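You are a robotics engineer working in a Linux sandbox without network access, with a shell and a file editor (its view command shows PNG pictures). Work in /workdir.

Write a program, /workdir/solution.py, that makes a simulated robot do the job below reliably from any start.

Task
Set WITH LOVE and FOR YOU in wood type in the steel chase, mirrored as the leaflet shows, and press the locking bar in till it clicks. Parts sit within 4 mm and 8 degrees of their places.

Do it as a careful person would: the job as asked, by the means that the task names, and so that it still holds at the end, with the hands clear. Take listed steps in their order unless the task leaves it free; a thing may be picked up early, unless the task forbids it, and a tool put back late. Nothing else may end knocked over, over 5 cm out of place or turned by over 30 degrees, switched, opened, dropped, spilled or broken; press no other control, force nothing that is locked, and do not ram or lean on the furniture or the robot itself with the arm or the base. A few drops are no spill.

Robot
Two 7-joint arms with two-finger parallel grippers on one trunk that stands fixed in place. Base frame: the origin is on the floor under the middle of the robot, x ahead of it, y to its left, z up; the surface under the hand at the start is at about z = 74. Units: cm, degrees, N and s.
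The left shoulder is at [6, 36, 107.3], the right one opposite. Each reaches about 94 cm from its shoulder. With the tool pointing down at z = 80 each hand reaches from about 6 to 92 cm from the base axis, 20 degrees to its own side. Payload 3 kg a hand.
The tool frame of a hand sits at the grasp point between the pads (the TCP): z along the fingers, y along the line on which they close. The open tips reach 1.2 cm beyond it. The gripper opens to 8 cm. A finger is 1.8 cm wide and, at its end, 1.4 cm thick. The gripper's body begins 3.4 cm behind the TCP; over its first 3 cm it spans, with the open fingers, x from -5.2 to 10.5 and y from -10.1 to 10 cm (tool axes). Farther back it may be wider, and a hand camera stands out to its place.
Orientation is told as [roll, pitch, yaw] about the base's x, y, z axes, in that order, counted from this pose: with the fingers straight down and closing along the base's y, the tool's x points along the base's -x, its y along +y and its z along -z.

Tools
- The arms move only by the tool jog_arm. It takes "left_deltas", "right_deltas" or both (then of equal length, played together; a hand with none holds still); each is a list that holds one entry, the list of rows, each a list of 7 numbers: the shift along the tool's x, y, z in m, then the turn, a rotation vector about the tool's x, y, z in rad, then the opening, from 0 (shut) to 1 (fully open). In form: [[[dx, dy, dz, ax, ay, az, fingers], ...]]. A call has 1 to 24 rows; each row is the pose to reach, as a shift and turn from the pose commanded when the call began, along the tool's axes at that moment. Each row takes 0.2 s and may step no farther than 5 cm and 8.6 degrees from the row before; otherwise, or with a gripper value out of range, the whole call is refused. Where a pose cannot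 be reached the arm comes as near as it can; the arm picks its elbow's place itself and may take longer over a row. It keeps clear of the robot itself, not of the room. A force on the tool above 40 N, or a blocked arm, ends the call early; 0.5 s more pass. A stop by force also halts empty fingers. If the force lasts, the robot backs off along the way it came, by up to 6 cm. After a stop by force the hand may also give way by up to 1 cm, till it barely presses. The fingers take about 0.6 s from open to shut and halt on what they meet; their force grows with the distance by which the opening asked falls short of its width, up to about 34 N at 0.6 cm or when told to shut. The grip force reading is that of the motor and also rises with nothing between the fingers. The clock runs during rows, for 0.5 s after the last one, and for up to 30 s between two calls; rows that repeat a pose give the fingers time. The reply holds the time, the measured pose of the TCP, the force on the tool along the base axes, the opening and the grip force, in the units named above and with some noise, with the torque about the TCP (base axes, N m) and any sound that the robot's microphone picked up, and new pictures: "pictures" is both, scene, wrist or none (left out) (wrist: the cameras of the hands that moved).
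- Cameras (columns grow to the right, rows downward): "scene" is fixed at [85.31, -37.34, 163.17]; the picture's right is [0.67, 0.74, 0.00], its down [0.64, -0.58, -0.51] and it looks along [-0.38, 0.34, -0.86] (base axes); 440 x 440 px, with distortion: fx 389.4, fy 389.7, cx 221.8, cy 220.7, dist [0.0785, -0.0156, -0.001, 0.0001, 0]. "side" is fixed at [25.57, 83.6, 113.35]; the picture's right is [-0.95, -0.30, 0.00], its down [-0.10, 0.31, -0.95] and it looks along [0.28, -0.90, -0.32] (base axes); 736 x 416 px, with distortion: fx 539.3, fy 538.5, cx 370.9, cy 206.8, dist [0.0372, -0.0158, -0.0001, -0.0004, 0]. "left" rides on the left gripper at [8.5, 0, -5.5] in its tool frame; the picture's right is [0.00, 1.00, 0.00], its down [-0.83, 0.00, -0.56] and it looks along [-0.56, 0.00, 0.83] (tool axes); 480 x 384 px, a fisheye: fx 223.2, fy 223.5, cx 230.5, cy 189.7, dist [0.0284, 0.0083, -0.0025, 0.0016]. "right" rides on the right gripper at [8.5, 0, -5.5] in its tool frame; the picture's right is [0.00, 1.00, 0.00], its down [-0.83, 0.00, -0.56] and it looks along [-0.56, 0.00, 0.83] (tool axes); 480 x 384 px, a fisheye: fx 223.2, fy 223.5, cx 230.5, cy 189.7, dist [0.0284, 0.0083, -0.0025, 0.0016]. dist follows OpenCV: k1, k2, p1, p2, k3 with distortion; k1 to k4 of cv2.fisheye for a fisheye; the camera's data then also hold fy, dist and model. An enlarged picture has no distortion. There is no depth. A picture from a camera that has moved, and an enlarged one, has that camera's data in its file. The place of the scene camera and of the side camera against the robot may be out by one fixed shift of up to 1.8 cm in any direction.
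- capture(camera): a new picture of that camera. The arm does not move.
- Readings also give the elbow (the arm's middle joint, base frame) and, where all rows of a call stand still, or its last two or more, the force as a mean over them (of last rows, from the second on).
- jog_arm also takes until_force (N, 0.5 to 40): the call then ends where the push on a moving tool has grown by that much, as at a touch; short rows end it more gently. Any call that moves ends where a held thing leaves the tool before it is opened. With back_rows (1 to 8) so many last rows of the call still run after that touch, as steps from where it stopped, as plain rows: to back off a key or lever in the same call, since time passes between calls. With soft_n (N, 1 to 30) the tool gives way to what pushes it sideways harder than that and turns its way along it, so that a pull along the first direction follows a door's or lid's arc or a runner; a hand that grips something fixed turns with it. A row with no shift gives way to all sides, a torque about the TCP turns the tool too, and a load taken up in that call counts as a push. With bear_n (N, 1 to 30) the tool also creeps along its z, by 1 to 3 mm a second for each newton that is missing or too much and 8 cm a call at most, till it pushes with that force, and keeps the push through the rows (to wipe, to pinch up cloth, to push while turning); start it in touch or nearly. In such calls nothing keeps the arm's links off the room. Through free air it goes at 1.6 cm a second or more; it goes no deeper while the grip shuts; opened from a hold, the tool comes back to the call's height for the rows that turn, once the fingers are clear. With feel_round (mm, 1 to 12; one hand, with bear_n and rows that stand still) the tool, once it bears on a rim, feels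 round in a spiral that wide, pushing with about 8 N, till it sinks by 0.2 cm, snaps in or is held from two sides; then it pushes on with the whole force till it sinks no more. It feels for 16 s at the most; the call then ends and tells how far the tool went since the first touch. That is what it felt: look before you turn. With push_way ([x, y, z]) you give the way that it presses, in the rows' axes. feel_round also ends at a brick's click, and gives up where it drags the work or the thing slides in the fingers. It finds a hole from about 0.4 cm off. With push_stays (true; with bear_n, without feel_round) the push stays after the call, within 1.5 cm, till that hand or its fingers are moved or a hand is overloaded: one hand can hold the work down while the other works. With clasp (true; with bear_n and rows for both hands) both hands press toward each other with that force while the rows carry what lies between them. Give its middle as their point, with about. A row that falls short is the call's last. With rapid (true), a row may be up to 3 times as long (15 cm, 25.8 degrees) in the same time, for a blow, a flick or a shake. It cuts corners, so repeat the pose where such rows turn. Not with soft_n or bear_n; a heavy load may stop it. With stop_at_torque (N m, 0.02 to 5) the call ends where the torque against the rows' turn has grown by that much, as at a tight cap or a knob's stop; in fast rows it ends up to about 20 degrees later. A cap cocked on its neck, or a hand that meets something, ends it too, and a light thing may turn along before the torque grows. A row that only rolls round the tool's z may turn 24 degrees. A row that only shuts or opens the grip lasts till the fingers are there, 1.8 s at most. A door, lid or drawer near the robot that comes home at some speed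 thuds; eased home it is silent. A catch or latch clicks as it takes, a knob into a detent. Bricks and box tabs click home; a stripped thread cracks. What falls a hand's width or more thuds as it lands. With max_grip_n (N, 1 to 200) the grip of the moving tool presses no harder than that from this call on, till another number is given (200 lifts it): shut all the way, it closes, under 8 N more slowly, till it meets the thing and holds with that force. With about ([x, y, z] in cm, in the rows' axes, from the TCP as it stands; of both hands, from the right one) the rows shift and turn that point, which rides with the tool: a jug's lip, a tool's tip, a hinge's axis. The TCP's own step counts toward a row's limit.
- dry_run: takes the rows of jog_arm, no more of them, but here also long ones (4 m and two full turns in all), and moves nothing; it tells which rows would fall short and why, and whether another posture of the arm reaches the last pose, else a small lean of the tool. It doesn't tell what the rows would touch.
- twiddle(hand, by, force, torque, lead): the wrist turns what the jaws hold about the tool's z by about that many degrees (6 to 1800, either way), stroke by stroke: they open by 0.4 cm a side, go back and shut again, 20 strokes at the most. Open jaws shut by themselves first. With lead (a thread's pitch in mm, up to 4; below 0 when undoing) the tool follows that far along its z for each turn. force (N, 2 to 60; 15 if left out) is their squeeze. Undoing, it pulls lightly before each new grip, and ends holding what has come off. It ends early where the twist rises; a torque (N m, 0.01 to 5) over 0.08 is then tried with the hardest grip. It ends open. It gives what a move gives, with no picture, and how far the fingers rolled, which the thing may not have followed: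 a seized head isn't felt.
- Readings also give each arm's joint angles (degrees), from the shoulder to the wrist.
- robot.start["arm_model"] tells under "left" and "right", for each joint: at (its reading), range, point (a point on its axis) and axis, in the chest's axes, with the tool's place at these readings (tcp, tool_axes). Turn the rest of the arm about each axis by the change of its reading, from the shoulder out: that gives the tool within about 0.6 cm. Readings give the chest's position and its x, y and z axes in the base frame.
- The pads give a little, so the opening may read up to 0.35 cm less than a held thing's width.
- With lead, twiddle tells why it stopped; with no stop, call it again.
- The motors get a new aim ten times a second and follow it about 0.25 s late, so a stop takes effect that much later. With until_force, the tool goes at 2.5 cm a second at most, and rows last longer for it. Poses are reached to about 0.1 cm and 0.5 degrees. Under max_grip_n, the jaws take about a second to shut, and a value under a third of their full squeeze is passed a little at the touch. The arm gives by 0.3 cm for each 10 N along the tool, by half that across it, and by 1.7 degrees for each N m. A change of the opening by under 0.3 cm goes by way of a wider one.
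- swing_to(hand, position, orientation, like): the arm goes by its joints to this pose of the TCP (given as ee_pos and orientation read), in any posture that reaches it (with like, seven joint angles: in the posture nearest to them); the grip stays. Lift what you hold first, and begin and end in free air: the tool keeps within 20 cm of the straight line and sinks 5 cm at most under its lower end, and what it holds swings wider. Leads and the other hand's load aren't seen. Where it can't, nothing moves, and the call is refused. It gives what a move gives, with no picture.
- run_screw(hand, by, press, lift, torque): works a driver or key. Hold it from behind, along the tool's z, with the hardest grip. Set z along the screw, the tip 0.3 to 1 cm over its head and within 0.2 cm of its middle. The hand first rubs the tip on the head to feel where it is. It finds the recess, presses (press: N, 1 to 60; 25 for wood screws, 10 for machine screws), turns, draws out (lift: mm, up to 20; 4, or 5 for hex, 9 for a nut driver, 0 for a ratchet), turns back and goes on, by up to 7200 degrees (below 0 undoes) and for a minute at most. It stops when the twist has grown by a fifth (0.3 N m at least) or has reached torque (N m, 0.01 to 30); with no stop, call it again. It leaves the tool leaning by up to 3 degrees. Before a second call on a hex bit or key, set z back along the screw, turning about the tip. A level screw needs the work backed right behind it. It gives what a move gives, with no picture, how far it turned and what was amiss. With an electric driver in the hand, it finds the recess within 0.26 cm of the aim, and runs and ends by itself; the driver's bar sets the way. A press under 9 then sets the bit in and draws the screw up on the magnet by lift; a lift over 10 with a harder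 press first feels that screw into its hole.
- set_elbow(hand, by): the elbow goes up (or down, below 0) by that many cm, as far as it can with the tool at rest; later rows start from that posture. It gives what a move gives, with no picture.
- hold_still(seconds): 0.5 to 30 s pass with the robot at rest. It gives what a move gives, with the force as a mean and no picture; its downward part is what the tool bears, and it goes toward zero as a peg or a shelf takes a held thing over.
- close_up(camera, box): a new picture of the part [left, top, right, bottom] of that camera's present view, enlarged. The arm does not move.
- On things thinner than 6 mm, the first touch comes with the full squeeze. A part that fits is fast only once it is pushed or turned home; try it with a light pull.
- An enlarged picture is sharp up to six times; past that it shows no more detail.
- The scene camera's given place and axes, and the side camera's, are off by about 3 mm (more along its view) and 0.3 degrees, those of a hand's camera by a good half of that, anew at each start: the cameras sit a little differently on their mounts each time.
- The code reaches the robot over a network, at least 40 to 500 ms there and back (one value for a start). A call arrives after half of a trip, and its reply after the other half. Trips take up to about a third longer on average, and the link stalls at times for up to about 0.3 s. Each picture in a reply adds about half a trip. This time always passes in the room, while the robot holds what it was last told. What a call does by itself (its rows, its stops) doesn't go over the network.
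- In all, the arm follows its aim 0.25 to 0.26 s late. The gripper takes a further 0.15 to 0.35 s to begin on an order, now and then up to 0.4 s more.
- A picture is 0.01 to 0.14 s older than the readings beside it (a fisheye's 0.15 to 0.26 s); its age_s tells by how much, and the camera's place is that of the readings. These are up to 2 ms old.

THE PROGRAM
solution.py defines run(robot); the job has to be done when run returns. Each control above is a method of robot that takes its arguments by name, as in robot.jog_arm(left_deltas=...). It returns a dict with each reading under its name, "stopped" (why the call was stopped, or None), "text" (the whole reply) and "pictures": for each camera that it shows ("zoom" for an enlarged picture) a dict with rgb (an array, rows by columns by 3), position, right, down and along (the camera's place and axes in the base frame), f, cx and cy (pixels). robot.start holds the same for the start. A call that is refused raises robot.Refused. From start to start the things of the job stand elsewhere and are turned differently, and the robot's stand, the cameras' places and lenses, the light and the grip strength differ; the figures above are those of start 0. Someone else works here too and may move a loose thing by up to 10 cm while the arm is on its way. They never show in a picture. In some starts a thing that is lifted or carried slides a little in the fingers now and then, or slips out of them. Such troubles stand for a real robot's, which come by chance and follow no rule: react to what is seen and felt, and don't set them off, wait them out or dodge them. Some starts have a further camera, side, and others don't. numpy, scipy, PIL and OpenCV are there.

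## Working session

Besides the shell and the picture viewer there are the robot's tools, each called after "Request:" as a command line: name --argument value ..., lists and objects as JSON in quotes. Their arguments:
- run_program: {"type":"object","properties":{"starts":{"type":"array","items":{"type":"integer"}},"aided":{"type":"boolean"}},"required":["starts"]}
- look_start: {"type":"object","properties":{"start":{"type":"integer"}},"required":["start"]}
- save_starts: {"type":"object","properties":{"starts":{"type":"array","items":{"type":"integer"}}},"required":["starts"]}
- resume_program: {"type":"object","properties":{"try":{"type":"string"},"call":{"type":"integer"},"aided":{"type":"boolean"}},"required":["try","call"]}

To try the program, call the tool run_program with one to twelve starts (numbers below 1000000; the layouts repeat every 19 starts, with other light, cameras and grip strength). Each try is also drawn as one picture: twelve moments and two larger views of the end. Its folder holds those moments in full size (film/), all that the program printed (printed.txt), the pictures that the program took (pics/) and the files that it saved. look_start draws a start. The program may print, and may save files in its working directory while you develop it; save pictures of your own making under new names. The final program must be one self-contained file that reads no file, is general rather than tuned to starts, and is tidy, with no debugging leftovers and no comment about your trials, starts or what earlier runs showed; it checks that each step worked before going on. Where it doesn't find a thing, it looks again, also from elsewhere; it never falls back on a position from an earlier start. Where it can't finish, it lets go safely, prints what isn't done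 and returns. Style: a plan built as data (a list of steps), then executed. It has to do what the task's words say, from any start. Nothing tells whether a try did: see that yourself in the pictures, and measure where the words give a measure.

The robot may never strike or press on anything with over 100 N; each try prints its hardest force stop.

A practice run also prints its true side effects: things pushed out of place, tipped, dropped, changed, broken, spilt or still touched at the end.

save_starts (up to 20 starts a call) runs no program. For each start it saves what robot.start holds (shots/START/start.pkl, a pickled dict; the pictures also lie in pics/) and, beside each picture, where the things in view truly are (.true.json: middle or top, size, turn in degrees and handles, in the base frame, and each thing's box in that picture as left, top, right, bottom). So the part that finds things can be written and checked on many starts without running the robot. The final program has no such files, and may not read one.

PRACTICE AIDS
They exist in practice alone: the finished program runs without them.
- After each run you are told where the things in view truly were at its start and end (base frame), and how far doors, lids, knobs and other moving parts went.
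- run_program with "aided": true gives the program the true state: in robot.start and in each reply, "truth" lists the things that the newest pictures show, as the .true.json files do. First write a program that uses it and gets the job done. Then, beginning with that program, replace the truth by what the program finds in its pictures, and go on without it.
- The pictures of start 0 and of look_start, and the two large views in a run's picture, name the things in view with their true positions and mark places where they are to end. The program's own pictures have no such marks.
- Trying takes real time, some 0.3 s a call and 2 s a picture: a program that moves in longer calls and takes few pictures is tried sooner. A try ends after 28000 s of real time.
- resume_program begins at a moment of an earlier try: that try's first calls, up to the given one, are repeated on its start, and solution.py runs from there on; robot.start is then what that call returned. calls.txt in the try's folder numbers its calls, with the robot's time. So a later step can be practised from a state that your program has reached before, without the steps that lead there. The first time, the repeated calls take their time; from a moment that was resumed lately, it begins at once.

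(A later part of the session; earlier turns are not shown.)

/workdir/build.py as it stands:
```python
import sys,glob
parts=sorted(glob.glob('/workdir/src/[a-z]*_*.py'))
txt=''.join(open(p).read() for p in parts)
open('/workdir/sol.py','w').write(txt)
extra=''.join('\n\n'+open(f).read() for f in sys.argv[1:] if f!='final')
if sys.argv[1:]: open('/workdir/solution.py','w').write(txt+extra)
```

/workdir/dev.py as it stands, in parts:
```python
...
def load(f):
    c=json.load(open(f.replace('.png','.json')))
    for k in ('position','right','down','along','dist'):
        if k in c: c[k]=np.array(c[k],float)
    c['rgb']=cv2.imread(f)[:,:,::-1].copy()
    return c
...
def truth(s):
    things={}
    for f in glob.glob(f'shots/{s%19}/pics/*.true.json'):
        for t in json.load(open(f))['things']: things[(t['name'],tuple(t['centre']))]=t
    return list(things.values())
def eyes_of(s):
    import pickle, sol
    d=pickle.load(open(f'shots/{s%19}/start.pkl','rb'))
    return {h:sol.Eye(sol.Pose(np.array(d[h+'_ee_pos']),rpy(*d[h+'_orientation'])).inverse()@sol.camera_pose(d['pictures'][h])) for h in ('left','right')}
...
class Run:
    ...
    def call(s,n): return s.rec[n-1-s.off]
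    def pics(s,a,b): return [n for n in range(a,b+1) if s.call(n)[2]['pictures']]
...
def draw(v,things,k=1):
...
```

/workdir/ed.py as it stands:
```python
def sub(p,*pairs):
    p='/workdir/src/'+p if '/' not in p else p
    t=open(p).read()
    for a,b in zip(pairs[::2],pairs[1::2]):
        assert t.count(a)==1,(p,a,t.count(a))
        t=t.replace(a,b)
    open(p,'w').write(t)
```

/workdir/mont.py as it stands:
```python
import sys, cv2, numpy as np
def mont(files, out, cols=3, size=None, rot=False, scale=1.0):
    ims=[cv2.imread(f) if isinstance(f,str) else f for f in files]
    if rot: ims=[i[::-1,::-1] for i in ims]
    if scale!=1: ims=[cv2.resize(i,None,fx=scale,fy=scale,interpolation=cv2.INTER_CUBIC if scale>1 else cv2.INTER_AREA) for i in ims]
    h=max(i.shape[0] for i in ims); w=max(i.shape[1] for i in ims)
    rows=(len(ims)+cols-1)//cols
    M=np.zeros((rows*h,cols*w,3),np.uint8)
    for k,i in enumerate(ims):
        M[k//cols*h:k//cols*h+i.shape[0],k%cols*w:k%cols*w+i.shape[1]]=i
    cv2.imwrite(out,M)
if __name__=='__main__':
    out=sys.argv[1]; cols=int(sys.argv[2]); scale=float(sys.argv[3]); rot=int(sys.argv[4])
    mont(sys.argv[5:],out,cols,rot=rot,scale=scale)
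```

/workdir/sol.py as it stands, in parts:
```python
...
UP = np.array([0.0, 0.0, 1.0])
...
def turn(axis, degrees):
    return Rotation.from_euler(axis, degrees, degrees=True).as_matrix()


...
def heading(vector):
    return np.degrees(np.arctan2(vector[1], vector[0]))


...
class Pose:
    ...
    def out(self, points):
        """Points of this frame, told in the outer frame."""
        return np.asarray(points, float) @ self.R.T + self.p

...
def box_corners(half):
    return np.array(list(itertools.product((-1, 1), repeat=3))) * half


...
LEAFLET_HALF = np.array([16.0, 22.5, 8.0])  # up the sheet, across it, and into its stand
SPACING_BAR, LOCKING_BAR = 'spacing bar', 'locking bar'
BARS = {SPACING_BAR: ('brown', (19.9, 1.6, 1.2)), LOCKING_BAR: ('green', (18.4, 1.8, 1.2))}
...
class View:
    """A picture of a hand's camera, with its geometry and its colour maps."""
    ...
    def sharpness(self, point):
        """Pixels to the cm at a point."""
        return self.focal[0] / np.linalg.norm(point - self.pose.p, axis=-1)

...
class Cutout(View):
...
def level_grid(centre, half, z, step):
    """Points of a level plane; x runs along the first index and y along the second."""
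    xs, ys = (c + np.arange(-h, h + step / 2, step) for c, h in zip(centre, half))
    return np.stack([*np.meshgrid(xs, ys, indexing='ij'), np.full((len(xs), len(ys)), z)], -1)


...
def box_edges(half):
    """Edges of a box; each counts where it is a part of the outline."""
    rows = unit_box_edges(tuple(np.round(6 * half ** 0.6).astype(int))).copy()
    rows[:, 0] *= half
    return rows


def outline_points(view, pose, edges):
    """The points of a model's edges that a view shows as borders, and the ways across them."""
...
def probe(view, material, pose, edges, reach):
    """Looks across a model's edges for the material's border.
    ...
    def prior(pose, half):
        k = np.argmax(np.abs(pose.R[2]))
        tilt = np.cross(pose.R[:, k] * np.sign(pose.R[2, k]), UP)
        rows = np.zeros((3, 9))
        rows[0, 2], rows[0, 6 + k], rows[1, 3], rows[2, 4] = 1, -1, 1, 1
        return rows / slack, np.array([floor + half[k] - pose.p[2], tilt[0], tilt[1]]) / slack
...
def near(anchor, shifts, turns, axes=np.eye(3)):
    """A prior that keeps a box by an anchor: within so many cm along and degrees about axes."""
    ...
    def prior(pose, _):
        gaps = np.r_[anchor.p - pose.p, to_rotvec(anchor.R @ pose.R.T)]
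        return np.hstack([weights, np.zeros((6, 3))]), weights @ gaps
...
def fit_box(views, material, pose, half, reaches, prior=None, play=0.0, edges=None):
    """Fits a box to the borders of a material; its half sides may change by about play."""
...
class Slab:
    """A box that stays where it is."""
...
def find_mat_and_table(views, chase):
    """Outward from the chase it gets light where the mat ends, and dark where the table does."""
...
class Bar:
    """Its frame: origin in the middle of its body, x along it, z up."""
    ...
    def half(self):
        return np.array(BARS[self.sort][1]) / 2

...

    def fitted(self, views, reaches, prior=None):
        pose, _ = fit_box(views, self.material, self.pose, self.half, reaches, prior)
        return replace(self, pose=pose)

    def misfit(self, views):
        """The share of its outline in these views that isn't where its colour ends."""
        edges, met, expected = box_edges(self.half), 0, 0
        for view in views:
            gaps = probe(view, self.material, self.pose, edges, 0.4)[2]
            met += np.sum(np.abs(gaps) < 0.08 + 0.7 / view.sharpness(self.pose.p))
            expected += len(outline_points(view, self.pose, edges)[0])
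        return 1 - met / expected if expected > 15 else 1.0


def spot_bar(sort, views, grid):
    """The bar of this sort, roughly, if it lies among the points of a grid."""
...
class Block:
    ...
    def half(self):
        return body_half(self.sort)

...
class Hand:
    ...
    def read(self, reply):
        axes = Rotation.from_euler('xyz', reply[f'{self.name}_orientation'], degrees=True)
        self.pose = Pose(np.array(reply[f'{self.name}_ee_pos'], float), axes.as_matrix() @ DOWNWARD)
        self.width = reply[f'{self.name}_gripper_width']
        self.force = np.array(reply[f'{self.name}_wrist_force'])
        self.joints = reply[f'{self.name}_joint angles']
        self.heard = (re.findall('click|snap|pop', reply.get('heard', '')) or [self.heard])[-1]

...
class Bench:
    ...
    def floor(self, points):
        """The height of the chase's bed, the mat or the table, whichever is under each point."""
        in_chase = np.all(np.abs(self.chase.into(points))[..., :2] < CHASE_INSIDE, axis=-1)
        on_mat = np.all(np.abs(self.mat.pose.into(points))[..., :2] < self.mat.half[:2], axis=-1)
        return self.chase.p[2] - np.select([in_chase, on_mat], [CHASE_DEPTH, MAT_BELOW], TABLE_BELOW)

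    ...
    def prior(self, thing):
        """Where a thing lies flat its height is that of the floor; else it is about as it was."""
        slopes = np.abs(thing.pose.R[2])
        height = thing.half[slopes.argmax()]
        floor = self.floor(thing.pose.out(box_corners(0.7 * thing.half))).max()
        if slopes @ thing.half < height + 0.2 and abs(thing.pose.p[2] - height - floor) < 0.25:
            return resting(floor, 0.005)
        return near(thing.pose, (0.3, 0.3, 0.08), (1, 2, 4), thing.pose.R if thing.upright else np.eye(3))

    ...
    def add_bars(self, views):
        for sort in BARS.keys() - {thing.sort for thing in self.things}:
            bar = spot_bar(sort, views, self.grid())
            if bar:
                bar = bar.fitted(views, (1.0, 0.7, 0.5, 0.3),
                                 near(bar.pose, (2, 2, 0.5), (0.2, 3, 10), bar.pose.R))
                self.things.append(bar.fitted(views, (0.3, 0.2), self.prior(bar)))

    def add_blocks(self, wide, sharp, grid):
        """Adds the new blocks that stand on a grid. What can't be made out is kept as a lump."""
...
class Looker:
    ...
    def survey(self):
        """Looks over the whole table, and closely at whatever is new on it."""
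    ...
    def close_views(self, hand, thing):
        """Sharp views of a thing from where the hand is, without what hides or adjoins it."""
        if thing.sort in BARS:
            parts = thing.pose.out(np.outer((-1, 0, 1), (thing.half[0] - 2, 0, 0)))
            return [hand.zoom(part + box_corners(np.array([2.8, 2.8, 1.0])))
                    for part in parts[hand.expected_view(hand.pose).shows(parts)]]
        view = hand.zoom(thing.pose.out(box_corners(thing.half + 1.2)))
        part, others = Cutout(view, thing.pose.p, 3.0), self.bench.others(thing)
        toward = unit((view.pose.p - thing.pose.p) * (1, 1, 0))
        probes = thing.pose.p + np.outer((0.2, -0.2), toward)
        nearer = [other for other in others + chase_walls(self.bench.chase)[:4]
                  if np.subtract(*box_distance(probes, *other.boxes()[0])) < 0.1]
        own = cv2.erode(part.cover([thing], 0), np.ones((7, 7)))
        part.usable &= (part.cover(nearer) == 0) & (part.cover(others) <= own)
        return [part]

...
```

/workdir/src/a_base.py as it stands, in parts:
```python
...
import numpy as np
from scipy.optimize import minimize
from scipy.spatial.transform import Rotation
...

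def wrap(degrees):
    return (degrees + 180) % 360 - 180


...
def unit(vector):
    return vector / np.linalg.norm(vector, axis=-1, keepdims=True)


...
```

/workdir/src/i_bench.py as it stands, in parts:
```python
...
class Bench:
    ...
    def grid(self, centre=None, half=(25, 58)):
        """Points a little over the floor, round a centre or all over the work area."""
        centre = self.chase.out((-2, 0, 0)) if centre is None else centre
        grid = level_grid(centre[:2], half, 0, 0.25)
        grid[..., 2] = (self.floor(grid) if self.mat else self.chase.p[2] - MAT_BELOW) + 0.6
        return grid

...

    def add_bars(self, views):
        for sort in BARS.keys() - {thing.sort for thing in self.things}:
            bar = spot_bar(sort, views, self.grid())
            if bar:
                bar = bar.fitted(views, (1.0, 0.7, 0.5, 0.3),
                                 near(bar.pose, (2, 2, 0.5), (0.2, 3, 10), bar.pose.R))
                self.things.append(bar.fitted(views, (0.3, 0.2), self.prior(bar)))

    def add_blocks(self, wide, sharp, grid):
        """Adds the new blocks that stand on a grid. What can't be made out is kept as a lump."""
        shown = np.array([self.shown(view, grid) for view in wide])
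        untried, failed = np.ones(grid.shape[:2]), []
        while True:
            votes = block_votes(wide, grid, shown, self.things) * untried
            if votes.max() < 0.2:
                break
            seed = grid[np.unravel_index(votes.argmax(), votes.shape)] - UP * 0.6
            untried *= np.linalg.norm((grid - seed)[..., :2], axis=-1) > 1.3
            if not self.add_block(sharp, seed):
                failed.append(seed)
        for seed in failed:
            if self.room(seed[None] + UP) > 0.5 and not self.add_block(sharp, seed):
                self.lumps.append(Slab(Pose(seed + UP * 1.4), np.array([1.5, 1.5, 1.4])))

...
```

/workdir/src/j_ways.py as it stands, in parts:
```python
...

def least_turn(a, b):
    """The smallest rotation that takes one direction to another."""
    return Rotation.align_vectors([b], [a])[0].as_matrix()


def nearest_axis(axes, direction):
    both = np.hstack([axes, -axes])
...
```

View /workdir/w/a.png

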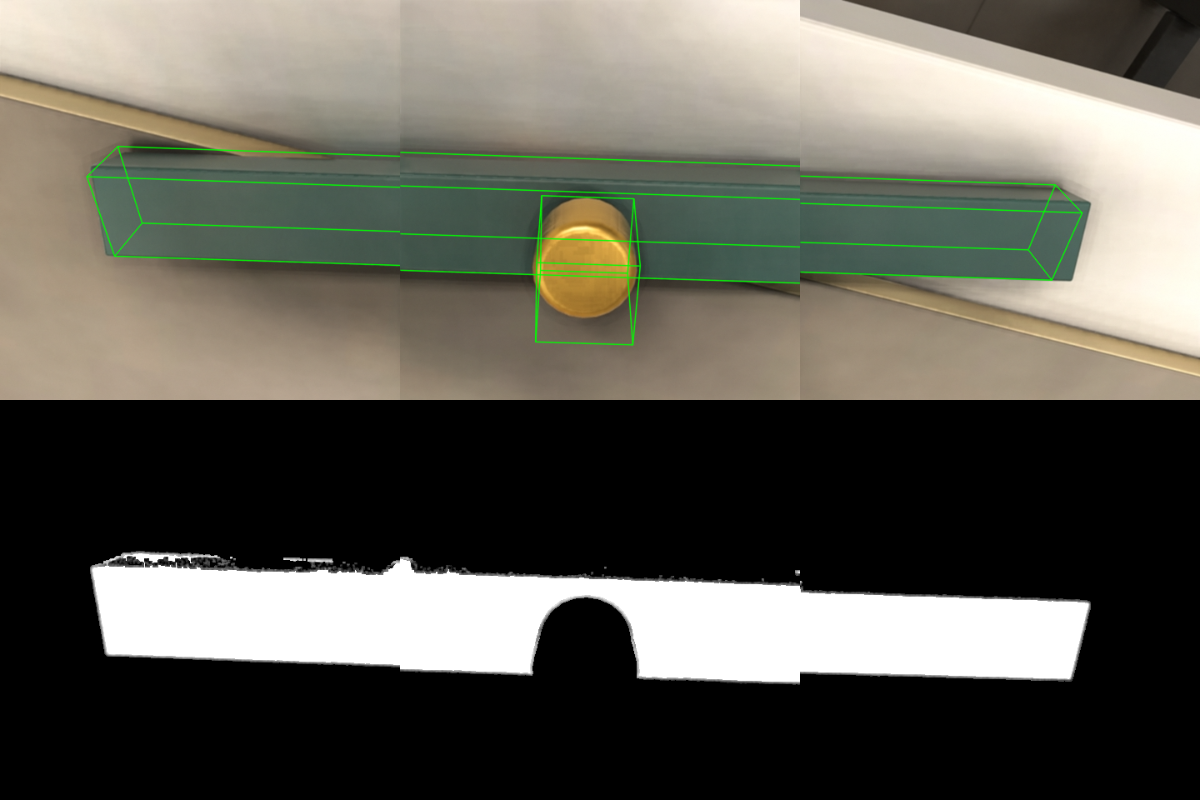

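```bash
cd /workdir; export OMP_NUM_THREADS=1; cp -r src w/bak/src_014; python3 - <<'E'
from ed import sub
sub('src/f_bench.py','''    def fitted(self, views, reaches, prior=None):
        pose, _ = fit_box(views, self.material, self.pose, self.half, reaches, prior)
        return replace(self, pose=pose)

    def misfit(self, views):
        """The share of its outline in these views that isn't where its colour ends."""
        edges, met, expected = box_edges(self.half), 0, 0
        for view in views:
            gaps = probe(view, self.material, self.pose, edges, 0.4)[2]
            met += np.sum(np.abs(gaps) < 0.08 + 0.7 / view.sharpness(self.pose.p))
            expected += len(outline_points(view, self.pose, edges)[0])
        return 1 - met / expected if expected > 15 else 1.0
''','''    def outlines(self):
        """Where its colour may end: round its body or, if the sides gleam, round its top."""
        body = box_edges(self.half)
        top = body[body[:, 3, 2] == 1]
        top[:, 4] = UP
        return body, top

    def fitted(self, views, reaches, prior=None):
        poses = (fit_box(views, self.material, self.pose, self.half, reaches, prior, edges=edges)[0]
                 for edges in self.outlines())
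        return min((replace(self, pose=pose) for pose in poses), key=lambda bar: bar.misfit(views))

    def misfit(self, views):
        """The share of its outline in these views that isn't where its colour ends."""
        met, expected = np.zeros((2, 2))
        for view, (k, edges) in itertools.product(views, enumerate(self.outlines())):
            gaps = probe(view, self.material, self.pose, edges, 0.4)[2]
            met[k] += np.sum(np.abs(gaps) < 0.08 + 0.7 / view.sharpness(self.pose.p))
            expected[k] += len(outline_points(view, self.pose, edges)[0])
        return 1 - np.max(met / np.maximum(expected, 30))
''')
sub('src/i_bench.py','''        return near(thing.pose, (0.3, 0.3, 0.08), (1, 2, 4), thing.pose.R if thing.upright else np.eye(3))''',
'''        if thing.sort in BARS:
            return near(thing.pose, (0.5, 0.5, 0.5), (1, 2, 4), thing.pose.R)
        return near(thing.pose, (0.3, 0.3, 0.08), (1, 2, 4))''')
E
python3 build.py; cat > t36.py <<'E'
from dev import *
import sol,re
from sol import *
np.set_printoptions(precision=2, suppress=True, linewidth=200)
for run in ('014_start9','014_start3','014_start6'):
    R=Run(run,19); ims=[]
    for l in open(f'runs/{run}/log.txt'):
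        m=re.match(r'\[ *(\d+).*> confirm \w+ (\w+ bar)@\[(.*?)\] tilt(\d+) yaw(\S+)',l)
        if not m: continue
        n=int(m[1]); p=np.array(m[3].split(),float)
        if m[4]!='0': 
            b0=[t for t in R.bench.things if t.sort==m[2]][0]; bar=Bar(m[2],Pose(p,b0.pose.R))
        else: bar=Bar(m[2],Pose(p,turn('z',float(m[5]))))
        k=n+1;V=[]
        while R.call(k)[0]=='close_up' and len(V)<3: V.append(R.view(k)); k+=1
        f=bar.fitted(V,(0.7,0.5,0.3,0.15,0.1),R.bench.prior(bar))
        print(run[-1],n,m[2],p,f.pose.p,np.degrees(f.pose.R[2,:2]),round(heading(f.pose.R[:,0]),1),round(f.misfit(V),2))
        if run[-1]=='9' and m[2]==LOCKING_BAR and not ims: ims=[cv2.resize(draw(v,[f]),(400,400)) for v in V]; cv2.imwrite('w/a.png',np.hstack(ims))
E
python3 t36.py
```

```text
9 185 spacing bar [42.95  0.64 75.52] [42.9   0.52 75.52] [ 0.18 -0.  ] 91.1 0.0
9 213 spacing bar [52.37  0.43 75.79] [52.4   0.53 75.82] [ 0.18 -0.  ] 90.2 0.0
9 1065 locking bar [34.57 -6.57 74.99] [34.3  -6.54 75.23] [-4.92 -0.69] 101.6 0.44
9 1148 locking bar [34.45 -6.55 75.04] [34.32 -6.53 75.23] [-5.02 -0.69] 101.5 0.44
9 1231 locking bar [34.48 -6.54 74.96] [34.34 -6.54 75.21] [-4.8  -0.56] 101.5 0.43
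9 1314 locking bar [34.47 -6.45 74.91] [34.31 -6.55 75.19] [-4.94 -0.55] 101.5 0.41
9 1397 locking bar [34.49 -6.41 74.93] [34.31 -6.54 75.2 ] [-4.98 -0.56] 101.4 0.41
9 1480 locking bar [34.5  -6.42 74.88] [34.31 -6.53 75.18] [-4.88 -0.51] 101.6 0.43
9 1563 locking bar [34.48 -6.47 74.9 ] [34.3  -6.53 75.21] [-4.88 -0.54] 101.5 0.42
3 113 spacing bar [37.94  0.64 75.51] [37.86  0.49 75.51] [-0.03 -0.  ] 91.1 0.0
3 137 spacing bar [47.44  0.53 75.81] [47.39  0.56 75.81] [0.01 0.  ] 89.9 0.0
3 849 locking bar [37.83 37.93 74.49] [37.68 37.85 74.39] [-2.15  0.76] 147.5 0.08
6 152 spacing bar [38.67 -0.18 75.5 ] [38.61 -0.28 75.5 ] [-0.1 -0. ] 97.0 0.03
6 180 spacing bar [47.37  0.62 75.76] [47.38  0.59 75.8 ] [-0.16  0.  ] 90.3 0.0
6 1515 locking bar [32.52  0.6  75.5 ] [32.52  0.6  75.5 ] [0. 0.] 89.0 1.0
6 1599 locking bar [37.71 -0.2  75.5 ] [37.7  -0.21 75.5 ] [-0.  0.] 87.7 0.05
6 1698 locking bar [36.5   1.04 75.75] [36.55  1.02 75.5 ] [0.01 0.  ] -91.9 0.05
```

View /workdir/w/a.png

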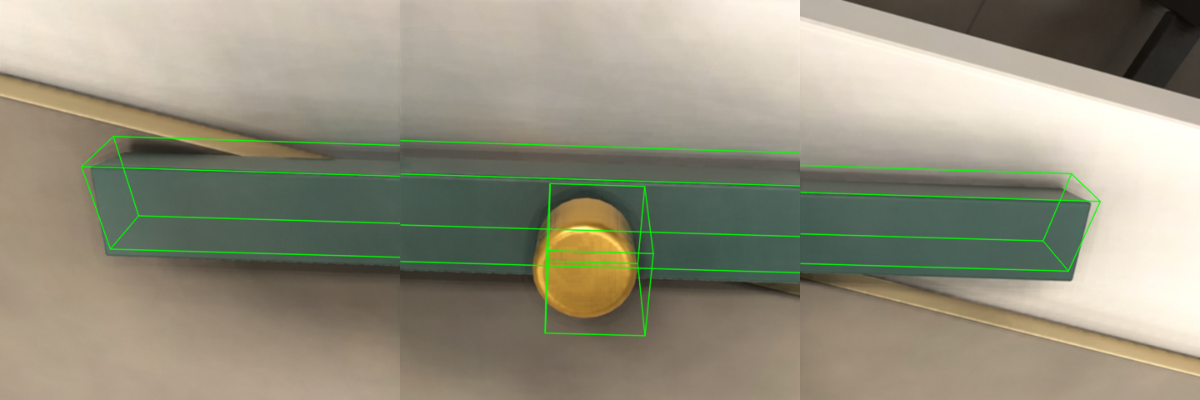

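```bash
cd /workdir; export OMP_NUM_THREADS=1; python3 - <<'E'
from ed import sub
sub('src/i_bench.py','''            return near(thing.pose, (0.5, 0.5, 0.5), (1, 2, 4), thing.pose.R)''','''            return near(thing.pose, (0.5, 0.5, 0.3), (8, 2, 4), thing.pose.R)''')
sub('src/i_bench.py','''            if bar:
                bar = bar.fitted(views, (1.0, 0.7, 0.5, 0.3),
                                 near(bar.pose, (2, 2, 0.5), (0.2, 3, 10), bar.pose.R))
                self.things.append(bar.fitted(views, (0.3, 0.2), self.prior(bar)))
''','''            if not bar:
                continue
            on_step = np.ptp(self.floor(bar.pose.out(box_corners(bar.half)))) > 0
            guesses = []
            for roll in (0, -20, 20) if on_step else (0,):
                pose = bar.pose @ Pose(np.zeros(3), turn('x', roll))
                guess = Bar(sort, pose).fitted(views, (1.0, 0.7, 0.5, 0.3), near(
                    pose, (2, 2, 0.5), (5 if on_step else 0.2, 3, 10), pose.R))
                guesses.append(guess.fitted(views, (0.3, 0.2, 0.2), self.prior(guess)))
            self.things.append(min(guesses, key=lambda guess: guess.misfit(views)))
''')
E
python3 build.py; cat > t37.py <<'E'
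from dev import *
import sol,re,time
from sol import *
np.set_printoptions(precision=2, suppress=True, linewidth=200)
def desc(f,V): return f'{f.pose.p} pitch,roll {np.degrees(np.arcsin(f.pose.R[2,:2]))} yaw {heading(f.pose.R[:,0]):.1f} mf {f.misfit(V):.2f} low {f.pose.out(box_corners(f.half))[:,2].min():.2f}'
R=Run('014_start9',19)
for a,b in ((60,183),(1093,1116),(1176,1199)):
    W=[R.view(k) for k in R.pics(a,b) if R.call(k)[0]=='capture']
    W=W[-6:]
    B=R.bench; B.things=[t for t in B.things if t.sort!=LOCKING_BAR]
    t=time.time(); B.add_bars(W); bar=B.things[-1]; print(len(W),desc(bar,W),round(time.time()-t,1))
    V=[R.view(k) for k in (1066,1067,1068)]
    f=bar.fitted(V,(0.7,0.5,0.3,0.15,0.1),B.prior(bar)); print('   close',desc(f,V))
cv2.imwrite('w/a.png',np.hstack([cv2.resize(draw(v,[f]),(400,400)) for v in V]))
E
python3 t37.py; sed -n 1,30p t20.py | head -5; grep -l add_bars t*.py
```

```text
4 [34.62 -6.82 74.56] pitch,roll [-2.77 12.33] yaw 103.0 mf 0.23 low 73.34 0.5
   close [34.3  -6.78 75.07] pitch,roll [-2.72  6.25] yaw 102.7 mf 0.48 low 73.94
6 [34.5  -6.9  74.54] pitch,roll [-3.51  9.91] yaw 102.7 mf 0.21 low 73.23 0.7
   close [34.32 -6.73 75.08] pitch,roll [-3.21  4.88] yaw 102.4 mf 0.46 low 73.89
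6 [34.51 -6.85 74.57] pitch,roll [-3.48  9.53] yaw 102.7 mf 0.19 low 73.28 0.8
   close [34.32 -6.72 75.09] pitch,roll [-3.23  4.08] yaw 102.4 mf 0.46 low 73.91
from dev import *
import sol,time,sys,pickle
np.set_printoptions(precision=2,suppress=True,linewidth=200)
for s in map(int,sys.argv[1:]):
    V,ch,E=cached(s); W=[v for v in V if v.fisheye is not None]; t=time.time()
t20.py
t37.py
```

View /workdir/w/a.png

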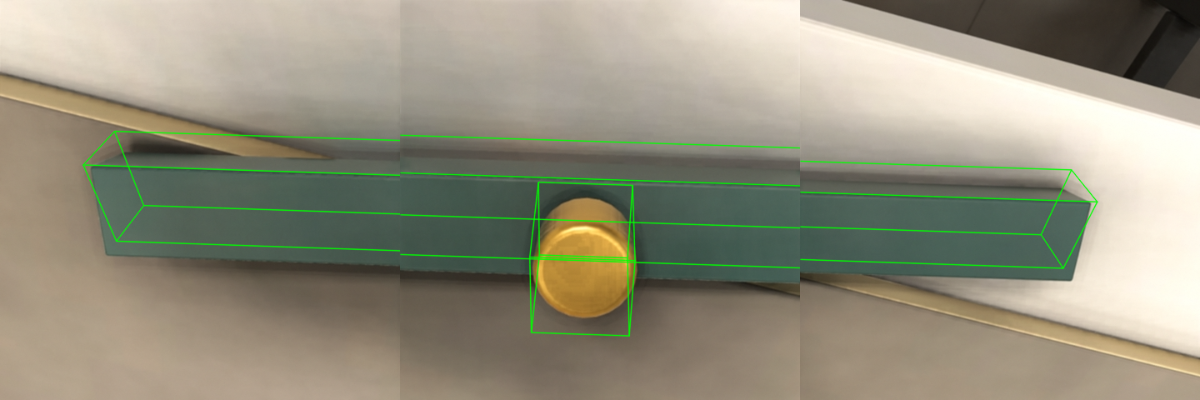

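```bash
cd /workdir; export OMP_NUM_THREADS=1; python3 - <<'E'
from ed import sub
import re
s=open('src/i_bench.py').read()
a=s.index('    def add_bars'); b=s.index('    def add_blocks')
s=s[:a]+'''    def lowest_pose(self, bar):
        """How a bar comes to rest where it is: flat, or draped over the edge of the mat."""
        flat = Pose(bar.pose.p * (1, 1, 0), turn('z', heading(bar.pose.R[:, 0])))
        under = level_grid((0, 0), bar.half[:2], 1, 0.1).reshape(-1, 3)
        *slopes, height = linprog(UP, -under, -self.floor(flat.out(under)), bounds=(None, None)).x
        normal = flat.R @ unit(UP - (*slopes, 0))
        return Pose(flat.p + UP * (height + bar.half[2]), least_turn(UP, normal) @ flat.R)

    def add_bars(self, views):
        for sort in BARS.keys() - {thing.sort for thing in self.things}:
            bar = spot_bar(sort, views, self.grid())
            if not bar:
                continue
            for reaches in ((1.0, 0.7), (0.5, 0.3), (0.3, 0.2)):
                pose = self.lowest_pose(bar)
                bar = Bar(sort, pose).fitted(views, reaches,
                                             near(pose, (2, 2, 0.01), (0.2, 0.1, 10), pose.R))
            propped = bar.fitted(views, (1.0, 0.7, 0.5, 0.3, 0.2),
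                                 near(bar.pose, (2, 2, 1), (0.2, 5, 10), bar.pose.R))
            self.things.append(propped if propped.misfit(views) < bar.misfit(views) - 0.2 else bar)

'''+s[b:]
s=s.replace("(0.5, 0.5, 0.3), (8, 2, 4)","(0.5, 0.5, 0.1), (2, 1, 4)")
open('src/i_bench.py','w').write(s)
sub('src/a_base.py','from scipy.optimize import minimize','from scipy.optimize import linprog, minimize')
sub('src/j_ways.py','''def least_turn(a, b):
    """The smallest rotation that takes one direction to another."""
    return Rotation.align_vectors([b], [a])[0].as_matrix()


''','')
sub('src/a_base.py','''def wrap(degrees):''','''def least_turn(a, b):
    """The smallest rotation that takes one direction to another."""
    return Rotation.align_vectors([b], [a])[0].as_matrix()


def wrap(degrees):''')
E
python3 build.py; python3 t37.py; cat t20.py
```

```text
4 [34.63 -6.53 75.34] pitch,roll [ -3.18 -13.24] yaw 103.4 mf 0.48 low 74.05 0.5
   close [34.57 -6.67 75.25] pitch,roll [ -3.16 -13.98] yaw 102.5 mf 0.05 low 73.94
6 [34.5  -6.61 75.31] pitch,roll [ -2.97 -13.53] yaw 102.2 mf 0.47 low 74.04 0.7
   close [34.57 -6.67 75.25] pitch,roll [ -3.22 -14.05] yaw 102.5 mf 0.05 low 73.93
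6 [34.52 -6.68 75.31] pitch,roll [ -2.93 -13.69] yaw 102.0 mf 0.49 low 74.05 0.7
   close [34.6  -6.69 75.24] pitch,roll [ -2.98 -14.3 ] yaw 102.7 mf 0.05 low 73.96
from dev import *
import sol,time,sys,pickle
np.set_printoptions(precision=2,suppress=True,linewidth=200)
for s in map(int,sys.argv[1:]):
    V,ch,E=cached(s); W=[v for v in V if v.fisheye is not None]; t=time.time()
    b=sol.Bench(ch); b.leaflet=sol.Slab(sol.Pose(ch.p+(15.1,0,-2.1),sol.turn('y',-60))@sol.Pose(np.array([22.5,0,-1.7])),np.array([22.5,23,2]))
    print(len(b.strange_wood(W[1])),time.time()-t)
    b.mat=sol.find_mat(W,ch); b.add_bars(W); print(time.time()-t)
    b.add_blocks(W,[v for v in V if v.tag[0]=='S'],b.grid()); print(time.time()-t)
    for x in b.things+b.lumps:
        T=[u for u in truth(s) if np.linalg.norm(np.array(u['centre'])-x.pose.p)<1]
        print(getattr(x,'sort','lump'),x.pose.p,round(np.degrees(np.arccos(min(1,x.pose.R[2,2])))),round(sol.heading(x.pose.R[:,0])),[r.sort for r in getattr(x,'rivals',())],'|',*[(u['name'].replace('letter ','')[:-6],u['centre'],u['tilt'],u['yaw']) for u in T])
    pickle.dump(b,open(f'w/bench{s}.pkl','wb'))
```

View /workdir/w/a.png

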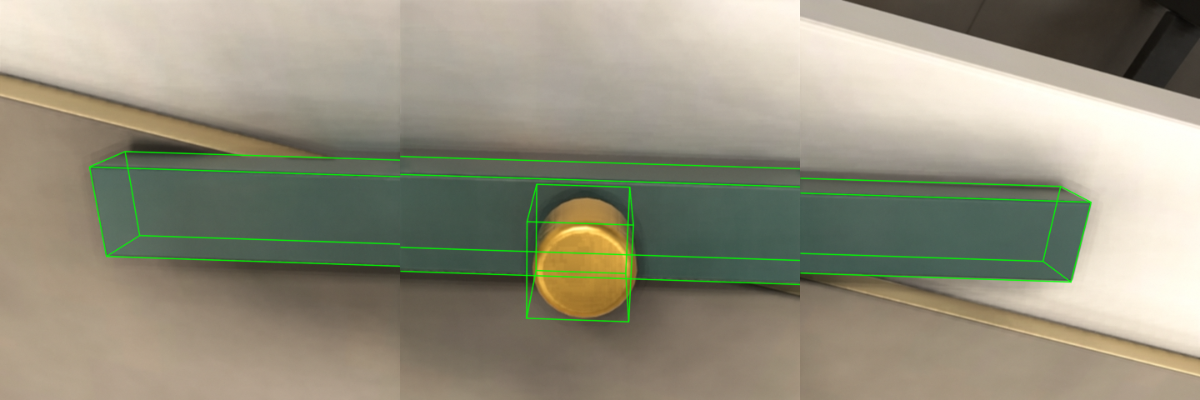

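```bash
cd /workdir; export OMP_NUM_THREADS=1; ls w/*.pkl | head -60 | tr '\n' ' '; sed -n 1,14p plansim.py; cat > t38.py <<'E'
from dev import *
import sol,pickle
from sol import *
np.set_printoptions(precision=2, suppress=True, linewidth=200)
def desc(f,V): return f'{f.pose.p} pr {np.degrees(np.arcsin(f.pose.R[2,:2])).round()} yaw {heading(f.pose.R[:,0]):.0f} mf {f.misfit(V):.2f}'
for s in range(19):
    C,L=survey(s); E=eyes_of(s); p,Rr,cal=pickle.load(open(f'w/cal{s}.pkl','rb')); ch=Pose(p,Rr)
    for h,(a,b,t) in cal.items(): E[h].error=Pose(a,b); E[h].tint=t
    W=[View(load(f),E[h],8.0) for t,h,f in L if t[0]=='S' and t[-1]=='f']
    B=Bench(ch,Slab(Pose(ch.p+(15.1,0,-2.1),turn('y',-60))@Pose(np.array([16,0,-7.7])),LEAFLET_HALF))
    B.mat,B.table=find_mat_and_table(W,ch); B.add_bars(W)
    out=[]
    for bar in sorted(B.things,key=lambda b:b.sort):
        pr=bar.fitted(W,(1.0,0.7,0.5,0.3,0.2),near(bar.pose,(2,2,1),(0.2,5,10),bar.pose.R))
        out.append(f'{desc(bar,W)} / free z {pr.pose.p[2]:.1f} {pr.misfit(W):.2f}')
    print(s,*out,sep=' | ')
E
python3 t38.py
```

```text
w/bench0.pkl w/bench1.pkl w/bench4.pkl w/bench5.pkl w/bench6.pkl w/bench7.pkl w/bench8.pkl w/bench9.pkl w/blocks0.pkl w/blocks1.pkl w/blocks2.pkl w/blocks3.pkl w/blocks4.pkl w/blocks5.pkl w/blocks6.pkl w/blocks7.pkl w/blocks8.pkl w/blocks9.pkl w/cal0.pkl w/cal1.pkl w/cal2.pkl w/cal3.pkl w/cal4.pkl w/cal5.pkl w/cal6.pkl w/cal7.pkl w/cal8.pkl w/cal9.pkl w/glyphs.pkl from dev import *
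import sol,sys,time,pickle,os
from sol import *
def sim(bench,st,verbose=True):
    class Rb: start=st
    T=Typesetter(Rb); T.bench=bench; out=[]
    T.reaches=lambda h,g: all(h.may_reach(p) for p in g)
    T.survey=lambda: None; T.study=lambda t: None
    last={}
    def pick(c):
        bench.things.remove(c.thing); last['c']=c; return True
    def put_down(h,target):
        c=last['c']; t=c.thing; R=least_turn(nearest_axis(target.R,UP),UP)@target.R
        n=Block(t.sort,Pose(np.r_[target.p[:2],bench.chase.p[2]-MAT_BELOW+np.abs(R[2])@t.half],R),is_staged=True); bench.things.append(n)
0 | [47.46  0.55 75.5 ] pr [-0. -0.] yaw 89 mf 0.20 / free z 75.5 0.20 | [52.87  0.57 75.5 ] pr [-0. -0.] yaw 91 mf 0.08 / free z 75.4 0.09
1 | [32.42 -9.58 75.5 ] pr [-0. -0.] yaw 89 mf 0.15 / free z 75.5 0.16 | [27.   -8.29 74.6 ] pr [-0.  0.] yaw 81 mf 0.34 / free z 74.0 0.24
2 | [31.81 17.5  73.91] pr [0. 0.] yaw 86 mf 0.26 / free z 73.9 0.24 | [42.87 -4.56 75.5 ] pr [-0. -0.] yaw 91 mf 0.04 / free z 75.4 0.05
3 | [38.11 37.77 74.6 ] pr [0. 0.] yaw 146 mf 0.43 / free z 73.9 0.29 | [37.89  0.59 75.5 ] pr [-0. -0.] yaw 91 mf 0.11 / free z 75.4 0.09
4 | [42.56 -4.54 75.49] pr [0. 0.] yaw 89 mf 0.20 / free z 75.5 0.23 | [ 39.29 -24.96  75.07] pr [ -0. -31.] yaw 89 mf 0.44 / free z 74.7 0.26
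5 | [44.78  4.36 75.4 ] pr [-4. -9.] yaw 114 mf 0.33 / free z 75.3 0.30 | [52.97  0.51 75.49] pr [-0.  0.] yaw 91 mf 0.08 / free z 75.4 0.07
6 | [32.56  0.4  75.5 ] pr [0. 0.] yaw 89 mf 0.15 / free z 75.5 0.17 | [38.64 -0.3  75.5 ] pr [-0.  0.] yaw 97 mf 0.08 / free z 75.4 0.07
7 | [47.43  0.44 75.5 ] pr [ 0. -0.] yaw 89 mf 0.17 / free z 75.5 0.19 | [52.92  0.52 75.49] pr [0. 0.] yaw 91 mf 0.04 / free z 75.4 0.04
8 | [37.51 -9.53 75.5 ] pr [-0. -0.] yaw 89 mf 0.19 / free z 75.5 0.19 | [31.33  2.01 74.6 ] pr [ 0. -0.] yaw 92 mf 0.33 / free z 74.1 0.23
9 | [34.67 -6.92 75.33] pr [ -3. -14.] yaw 103 mf 0.40 / free z 74.9 0.34 | [42.97  0.48 75.49] pr [-0. -0.] yaw 91 mf 0.13 / free z 75.5 0.13Traceback (most recent call last):
  File "/workdir/t38.py", line 7, in <module>
    C,L=survey(s); E=eyes_of(s); p,Rr,cal=pickle.load(open(f'w/cal{s}.pkl','rb')); ch=Pose(p,Rr)
        ~~~~~~^^^
  File "/workdir/dev.py", line 25, in survey
    d=f'runs/{run}_start{s}'; C,log=pickle.load(open(d+'/log.pkl','rb'))
                                                ~~~~^^^^^^^^^^^^^^^^^^^
FileNotFoundError: [Errno 2] No such file or directory: 'runs/008_start10/log.pkl'
```

```bash
cd /workdir; export OMP_NUM_THREADS=1; python3 - <<'E'
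from dev import *
for s in range(19):
    T=truth(s); ch=[t for t in T if 'chase' in t['name']]
    print(s,[t['centre'] for t in ch][:1],[(t['name'][:4],t['centre'],t['tilt'],t['yaw']) for t in T if 'bar' in t['name']])
E
```

```text
0 [] [('spac', [52.9, 0.5, 75.5], 0, -89.0)]
1 [] [('spac', [27.2, -8.0, 74.6], 0, -99.0)]
2 [] [('spac', [42.9, -4.5, 75.5], 0, -89.0)]
3 [] [('spac', [37.9, 0.5, 75.5], 0, -89.0)]
4 [] [('spac', [39.2, -25.1, 74.6], 0, 88.0)]
5 [] [('spac', [52.9, 0.5, 75.5], 0, -89.0)]
6 [] [('spac', [38.6, -0.3, 75.5], 0, 97.0)]
7 [] [('spac', [52.9, 0.5, 75.5], 0, -89.0)]
8 [] [('spac', [31.4, 2.1, 74.6], 0, -88.0)]
9 [] [('spac', [42.9, 0.5, 75.5], 0, -89.0)]
10 [] [('spac', [44.5, -2.2, 75.5], 0, 93.0)]
11 [] [('spac', [47.9, -4.5, 75.5], 0, -89.0)]
12 [] [('spac', [47.7, 7.5, 75.5], 0, 101.0)]
13 [] [('spac', [47.9, -4.5, 75.5], 0, -89.0)]
14 [] [('spac', [42.9, 0.5, 75.5], 0, -89.0)]
15 [] [('spac', [41.9, -11.2, 75.5], 0, -89.0)]
16 [] [('spac', [40.2, -2.3, 75.5], 0, 89.0)]
17 [] [('spac', [37.9, 0.5, 75.5], 0, -89.0)]
18 [] [('spac', [49.5, 15.9, 75.5], 0, -6.0)]
```

```bash
cd /workdir; export OMP_NUM_THREADS=1; sed -n 15,80p plansim.py; cat mock.py | head -70; python3 -c "
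import json,glob
d=json.load(open('shots/4/pics/000_scene.true.json')); print({k:(v if k!='things' else v[:1]) for k,v in d.items()}); print([t['name'] for t in d['things']])"; ls shots/4/pics
```

```text
        lean=lambda p:round(np.degrees(np.arcsin(p.R[2,0])))
        out.append(f"({t.sort}{'' if t.upright else '_'}>{'' if n.upright else '_'} b{c.load.p[2]:.1f}"+(f" {lean(c.take)},{lean(c.leave)})" if lean(c.take) or abs(lean(c.leave))>3 else ')'))
    T.pick=pick; T.put_down=put_down
    for step in PLAN:
        try: c=T.fetch(step)
        except Trouble as e: out.append(f'!!{e}'); continue
        bench.things.append(replace(c.thing,pose=c.target)); out.append(step.sort[:2])
    return out
def bench_of(s):
    f=f'w/bench{s}.pkl'
    if not os.path.exists(f):
        V,ch,E=cached(s); b=Bench(ch); wide=[v for v in V if v.fisheye is not None and v.tag[0]=='S']
        b.mat,b.table=find_mat_and_table(wide,ch)
        b.leaflet=Slab(Pose(ch.p+(15.1 if s!=2 else 12.5,0 if s!=2 else 5,-2.1),turn('y',-60))@Pose(np.array([16,0,0.3-8])),LEAFLET_HALF)
        b.add_bars(wide); b.add_blocks(wide,[v for v in V if v.fisheye is None],b.grid()); pickle.dump(b,open(f,'wb'))
    return pickle.load(open(f,'rb'))
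if __name__=='__main__':
    for a in sys.argv[1:]:
        if '_' in a: b=state(a,0)[1]; b.things=[t for t in b.things if abs(b.chase.into(t.pose.p)[1])<51]; st=recorded(a)[0]
        else: b=bench_of(int(a)); st=pickle.load(open(f'shots/{a}/start.pkl','rb'))
        t=time.time(); n=len(b.things); o=sim(b,st); print(a,n,len(b.lumps),f'{time.time()-t:.0f}s',' '.join(o),flush=True)
"""control-flow test with a kinematic fake robot; perception is stubbed"""
import sys,time,pickle,copy
import dev, solution as sol
sys.modules['sol']=sol
from solution import *
from solution import _Proxy,_S,_d
class Fake:
    class Refused(Exception): pass
    def __init__(s,st): s.start=st; s.rep={k:v for k,v in st.items() if k!='pictures'}; s.t=0; s.T=None; s.rng=np.random.default_rng(1); s.p_drop=0
    def out(s,stopped=None,**k): return {**s.rep,'t':s.t,'stopped':stopped,'text':'','pictures':{},**k}
    def dry_run(s,**k): return {'text':'every row is in reach'}
    def swing_to(s,hand,position,orientation,like): s.rep[hand+'_ee_pos']=position; s.rep[hand+'_orientation']=orientation; return s.out()
    def jog_arm(s,until_force=None,bear_n=None,**k):
        (key,rows),=k.items(); h=key[:-7]; hand=getattr(s.T,h); rows=np.array(rows[0]); assert len(rows)<=24
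        prev=np.zeros(6)
        for r in rows:
            assert np.linalg.norm(r[:3]-prev[:3])<=0.05 and angle_between(from_rotvec(r[3:6]),from_rotvec(prev[3:6]))<=8.6,(r,prev); prev=r
        p=hand.aim@Pose(rows[-1,:3]*100,from_rotvec(rows[-1,3:6])); stop=None; s.t+=0.2*len(rows)+0.7
        if until_force and hand.load:
            t=replace(hand.load,pose=p@hand.load.pose); low=t.pose.out(box_corners(t.half))[:,2].min(); f=float(s.T.bench.floor(t.pose.p))
            if low<f: p=p.raised(f-low); stop='touch'
        w=rows[-1,6]*8
        if hand.load: w=max(w,hand.width) if s.rng.random()>s.p_drop else 0; 
        elif w==0: w=s.want
        if hand.load and w==0: s.lost=hand.origin,hand.load
        s.rep.update({h+'_ee_pos':p.p,h+'_orientation':Rotation.from_matrix(p.R@DOWNWARD.T).as_euler('xyz',degrees=True),h+'_gripper_width':w,h+'_wrist_force':[0,0,0]})
        return s.out(stop,**({'heard':'snap'} if bear_n and bear_n>20 else {}))
def go(run,p_drop=0):
    st=dev.recorded(run)[0]; F=Fake(st); F.p_drop=p_drop; F.lost=None
    T=Typesetter(_Proxy(F)); F.T=T; T.bench=b=dev.state(run,0)[1]
    T.measure_chase=lambda:None
    def survey():
        if F.lost: b.things.append(replace(F.lost[1],pose=F.lost[0])); F.lost=None
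    T.survey=survey
    def study(t):
        R=least_turn(nearest_axis(t.pose.R,UP),UP)@t.pose.R; t.pose=Pose(np.r_[t.pose.p[:2],b.floor(t.pose.p)+np.abs(R[2])@t.half],R); t.rivals=(); return [t]
    T.study=study; T.confirm=lambda h,t:True; T.look_in_hand=lambda h:None; T.close_views=lambda h,t:[]; T.measure=lambda t,v:True
    sol.shows_chase=lambda *a:True; Hand.capture=lambda s:None
    pick=T.pick
    def p(c): F.want=KNOB_WIDTH if c.thing.sort==LOCKING_BAR else 2*np.abs(c.load.R[1])@c.thing.half; return pick(c)
    T.pick=p; over=[0,0]; mv=Hand.move; tr=T.travel
    def travel(h,g):
        def move(*r): over[0]+=bool(T.passes_over_type(h,list(r))); over[1]+=len(r)>1; return mv(h,*r)
        h.move=move
        try: tr(h,g)
        finally: del h.move
    T.travel=travel
    t=time.time(); T.work(); T.leave_off(); print(run,[s.sort for s in T.open_steps()],'sim',round(F.t),'cpu',round(time.time()-t),'over type, detours',over)
import os; os.makedirs('w/mock',exist_ok=True)
_o=open
sol.open=lambda f,m='r':_o('w/mock/'+f,m)
for a in sys.argv[1:]:
    r,_,p=a.partition(':'); go(r,float(p or 0))
{'time_s': 0.0, 'things': [{'name': 'spacing bar', 'centre': [39.2, -25.1, 74.6], 'size': [19.9, 1.6, 1.2], 'yaw': 88.0, 'tilt': 0, 'foot_top_z': [74.0, 75.2], 'box': [184, 284, 253, 371]}]}
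['spacing bar', 'letter w block', 'letter i block', 'letter t block', 'letter h block', 'space block', 'letter l block', 'letter o block', 'letter v block', 'letter e block', 'heart block', 'letter f block', 'letter o block', 'letter r block', 'space block', 'letter y block']
000_left.json
000_left.png
000_left.true.json
000_right.json
000_right.png
000_right.true.json
000_scene.json
000_scene.png
000_scene.true.json
000_side.json
000_side.png
000_side.true.json
```

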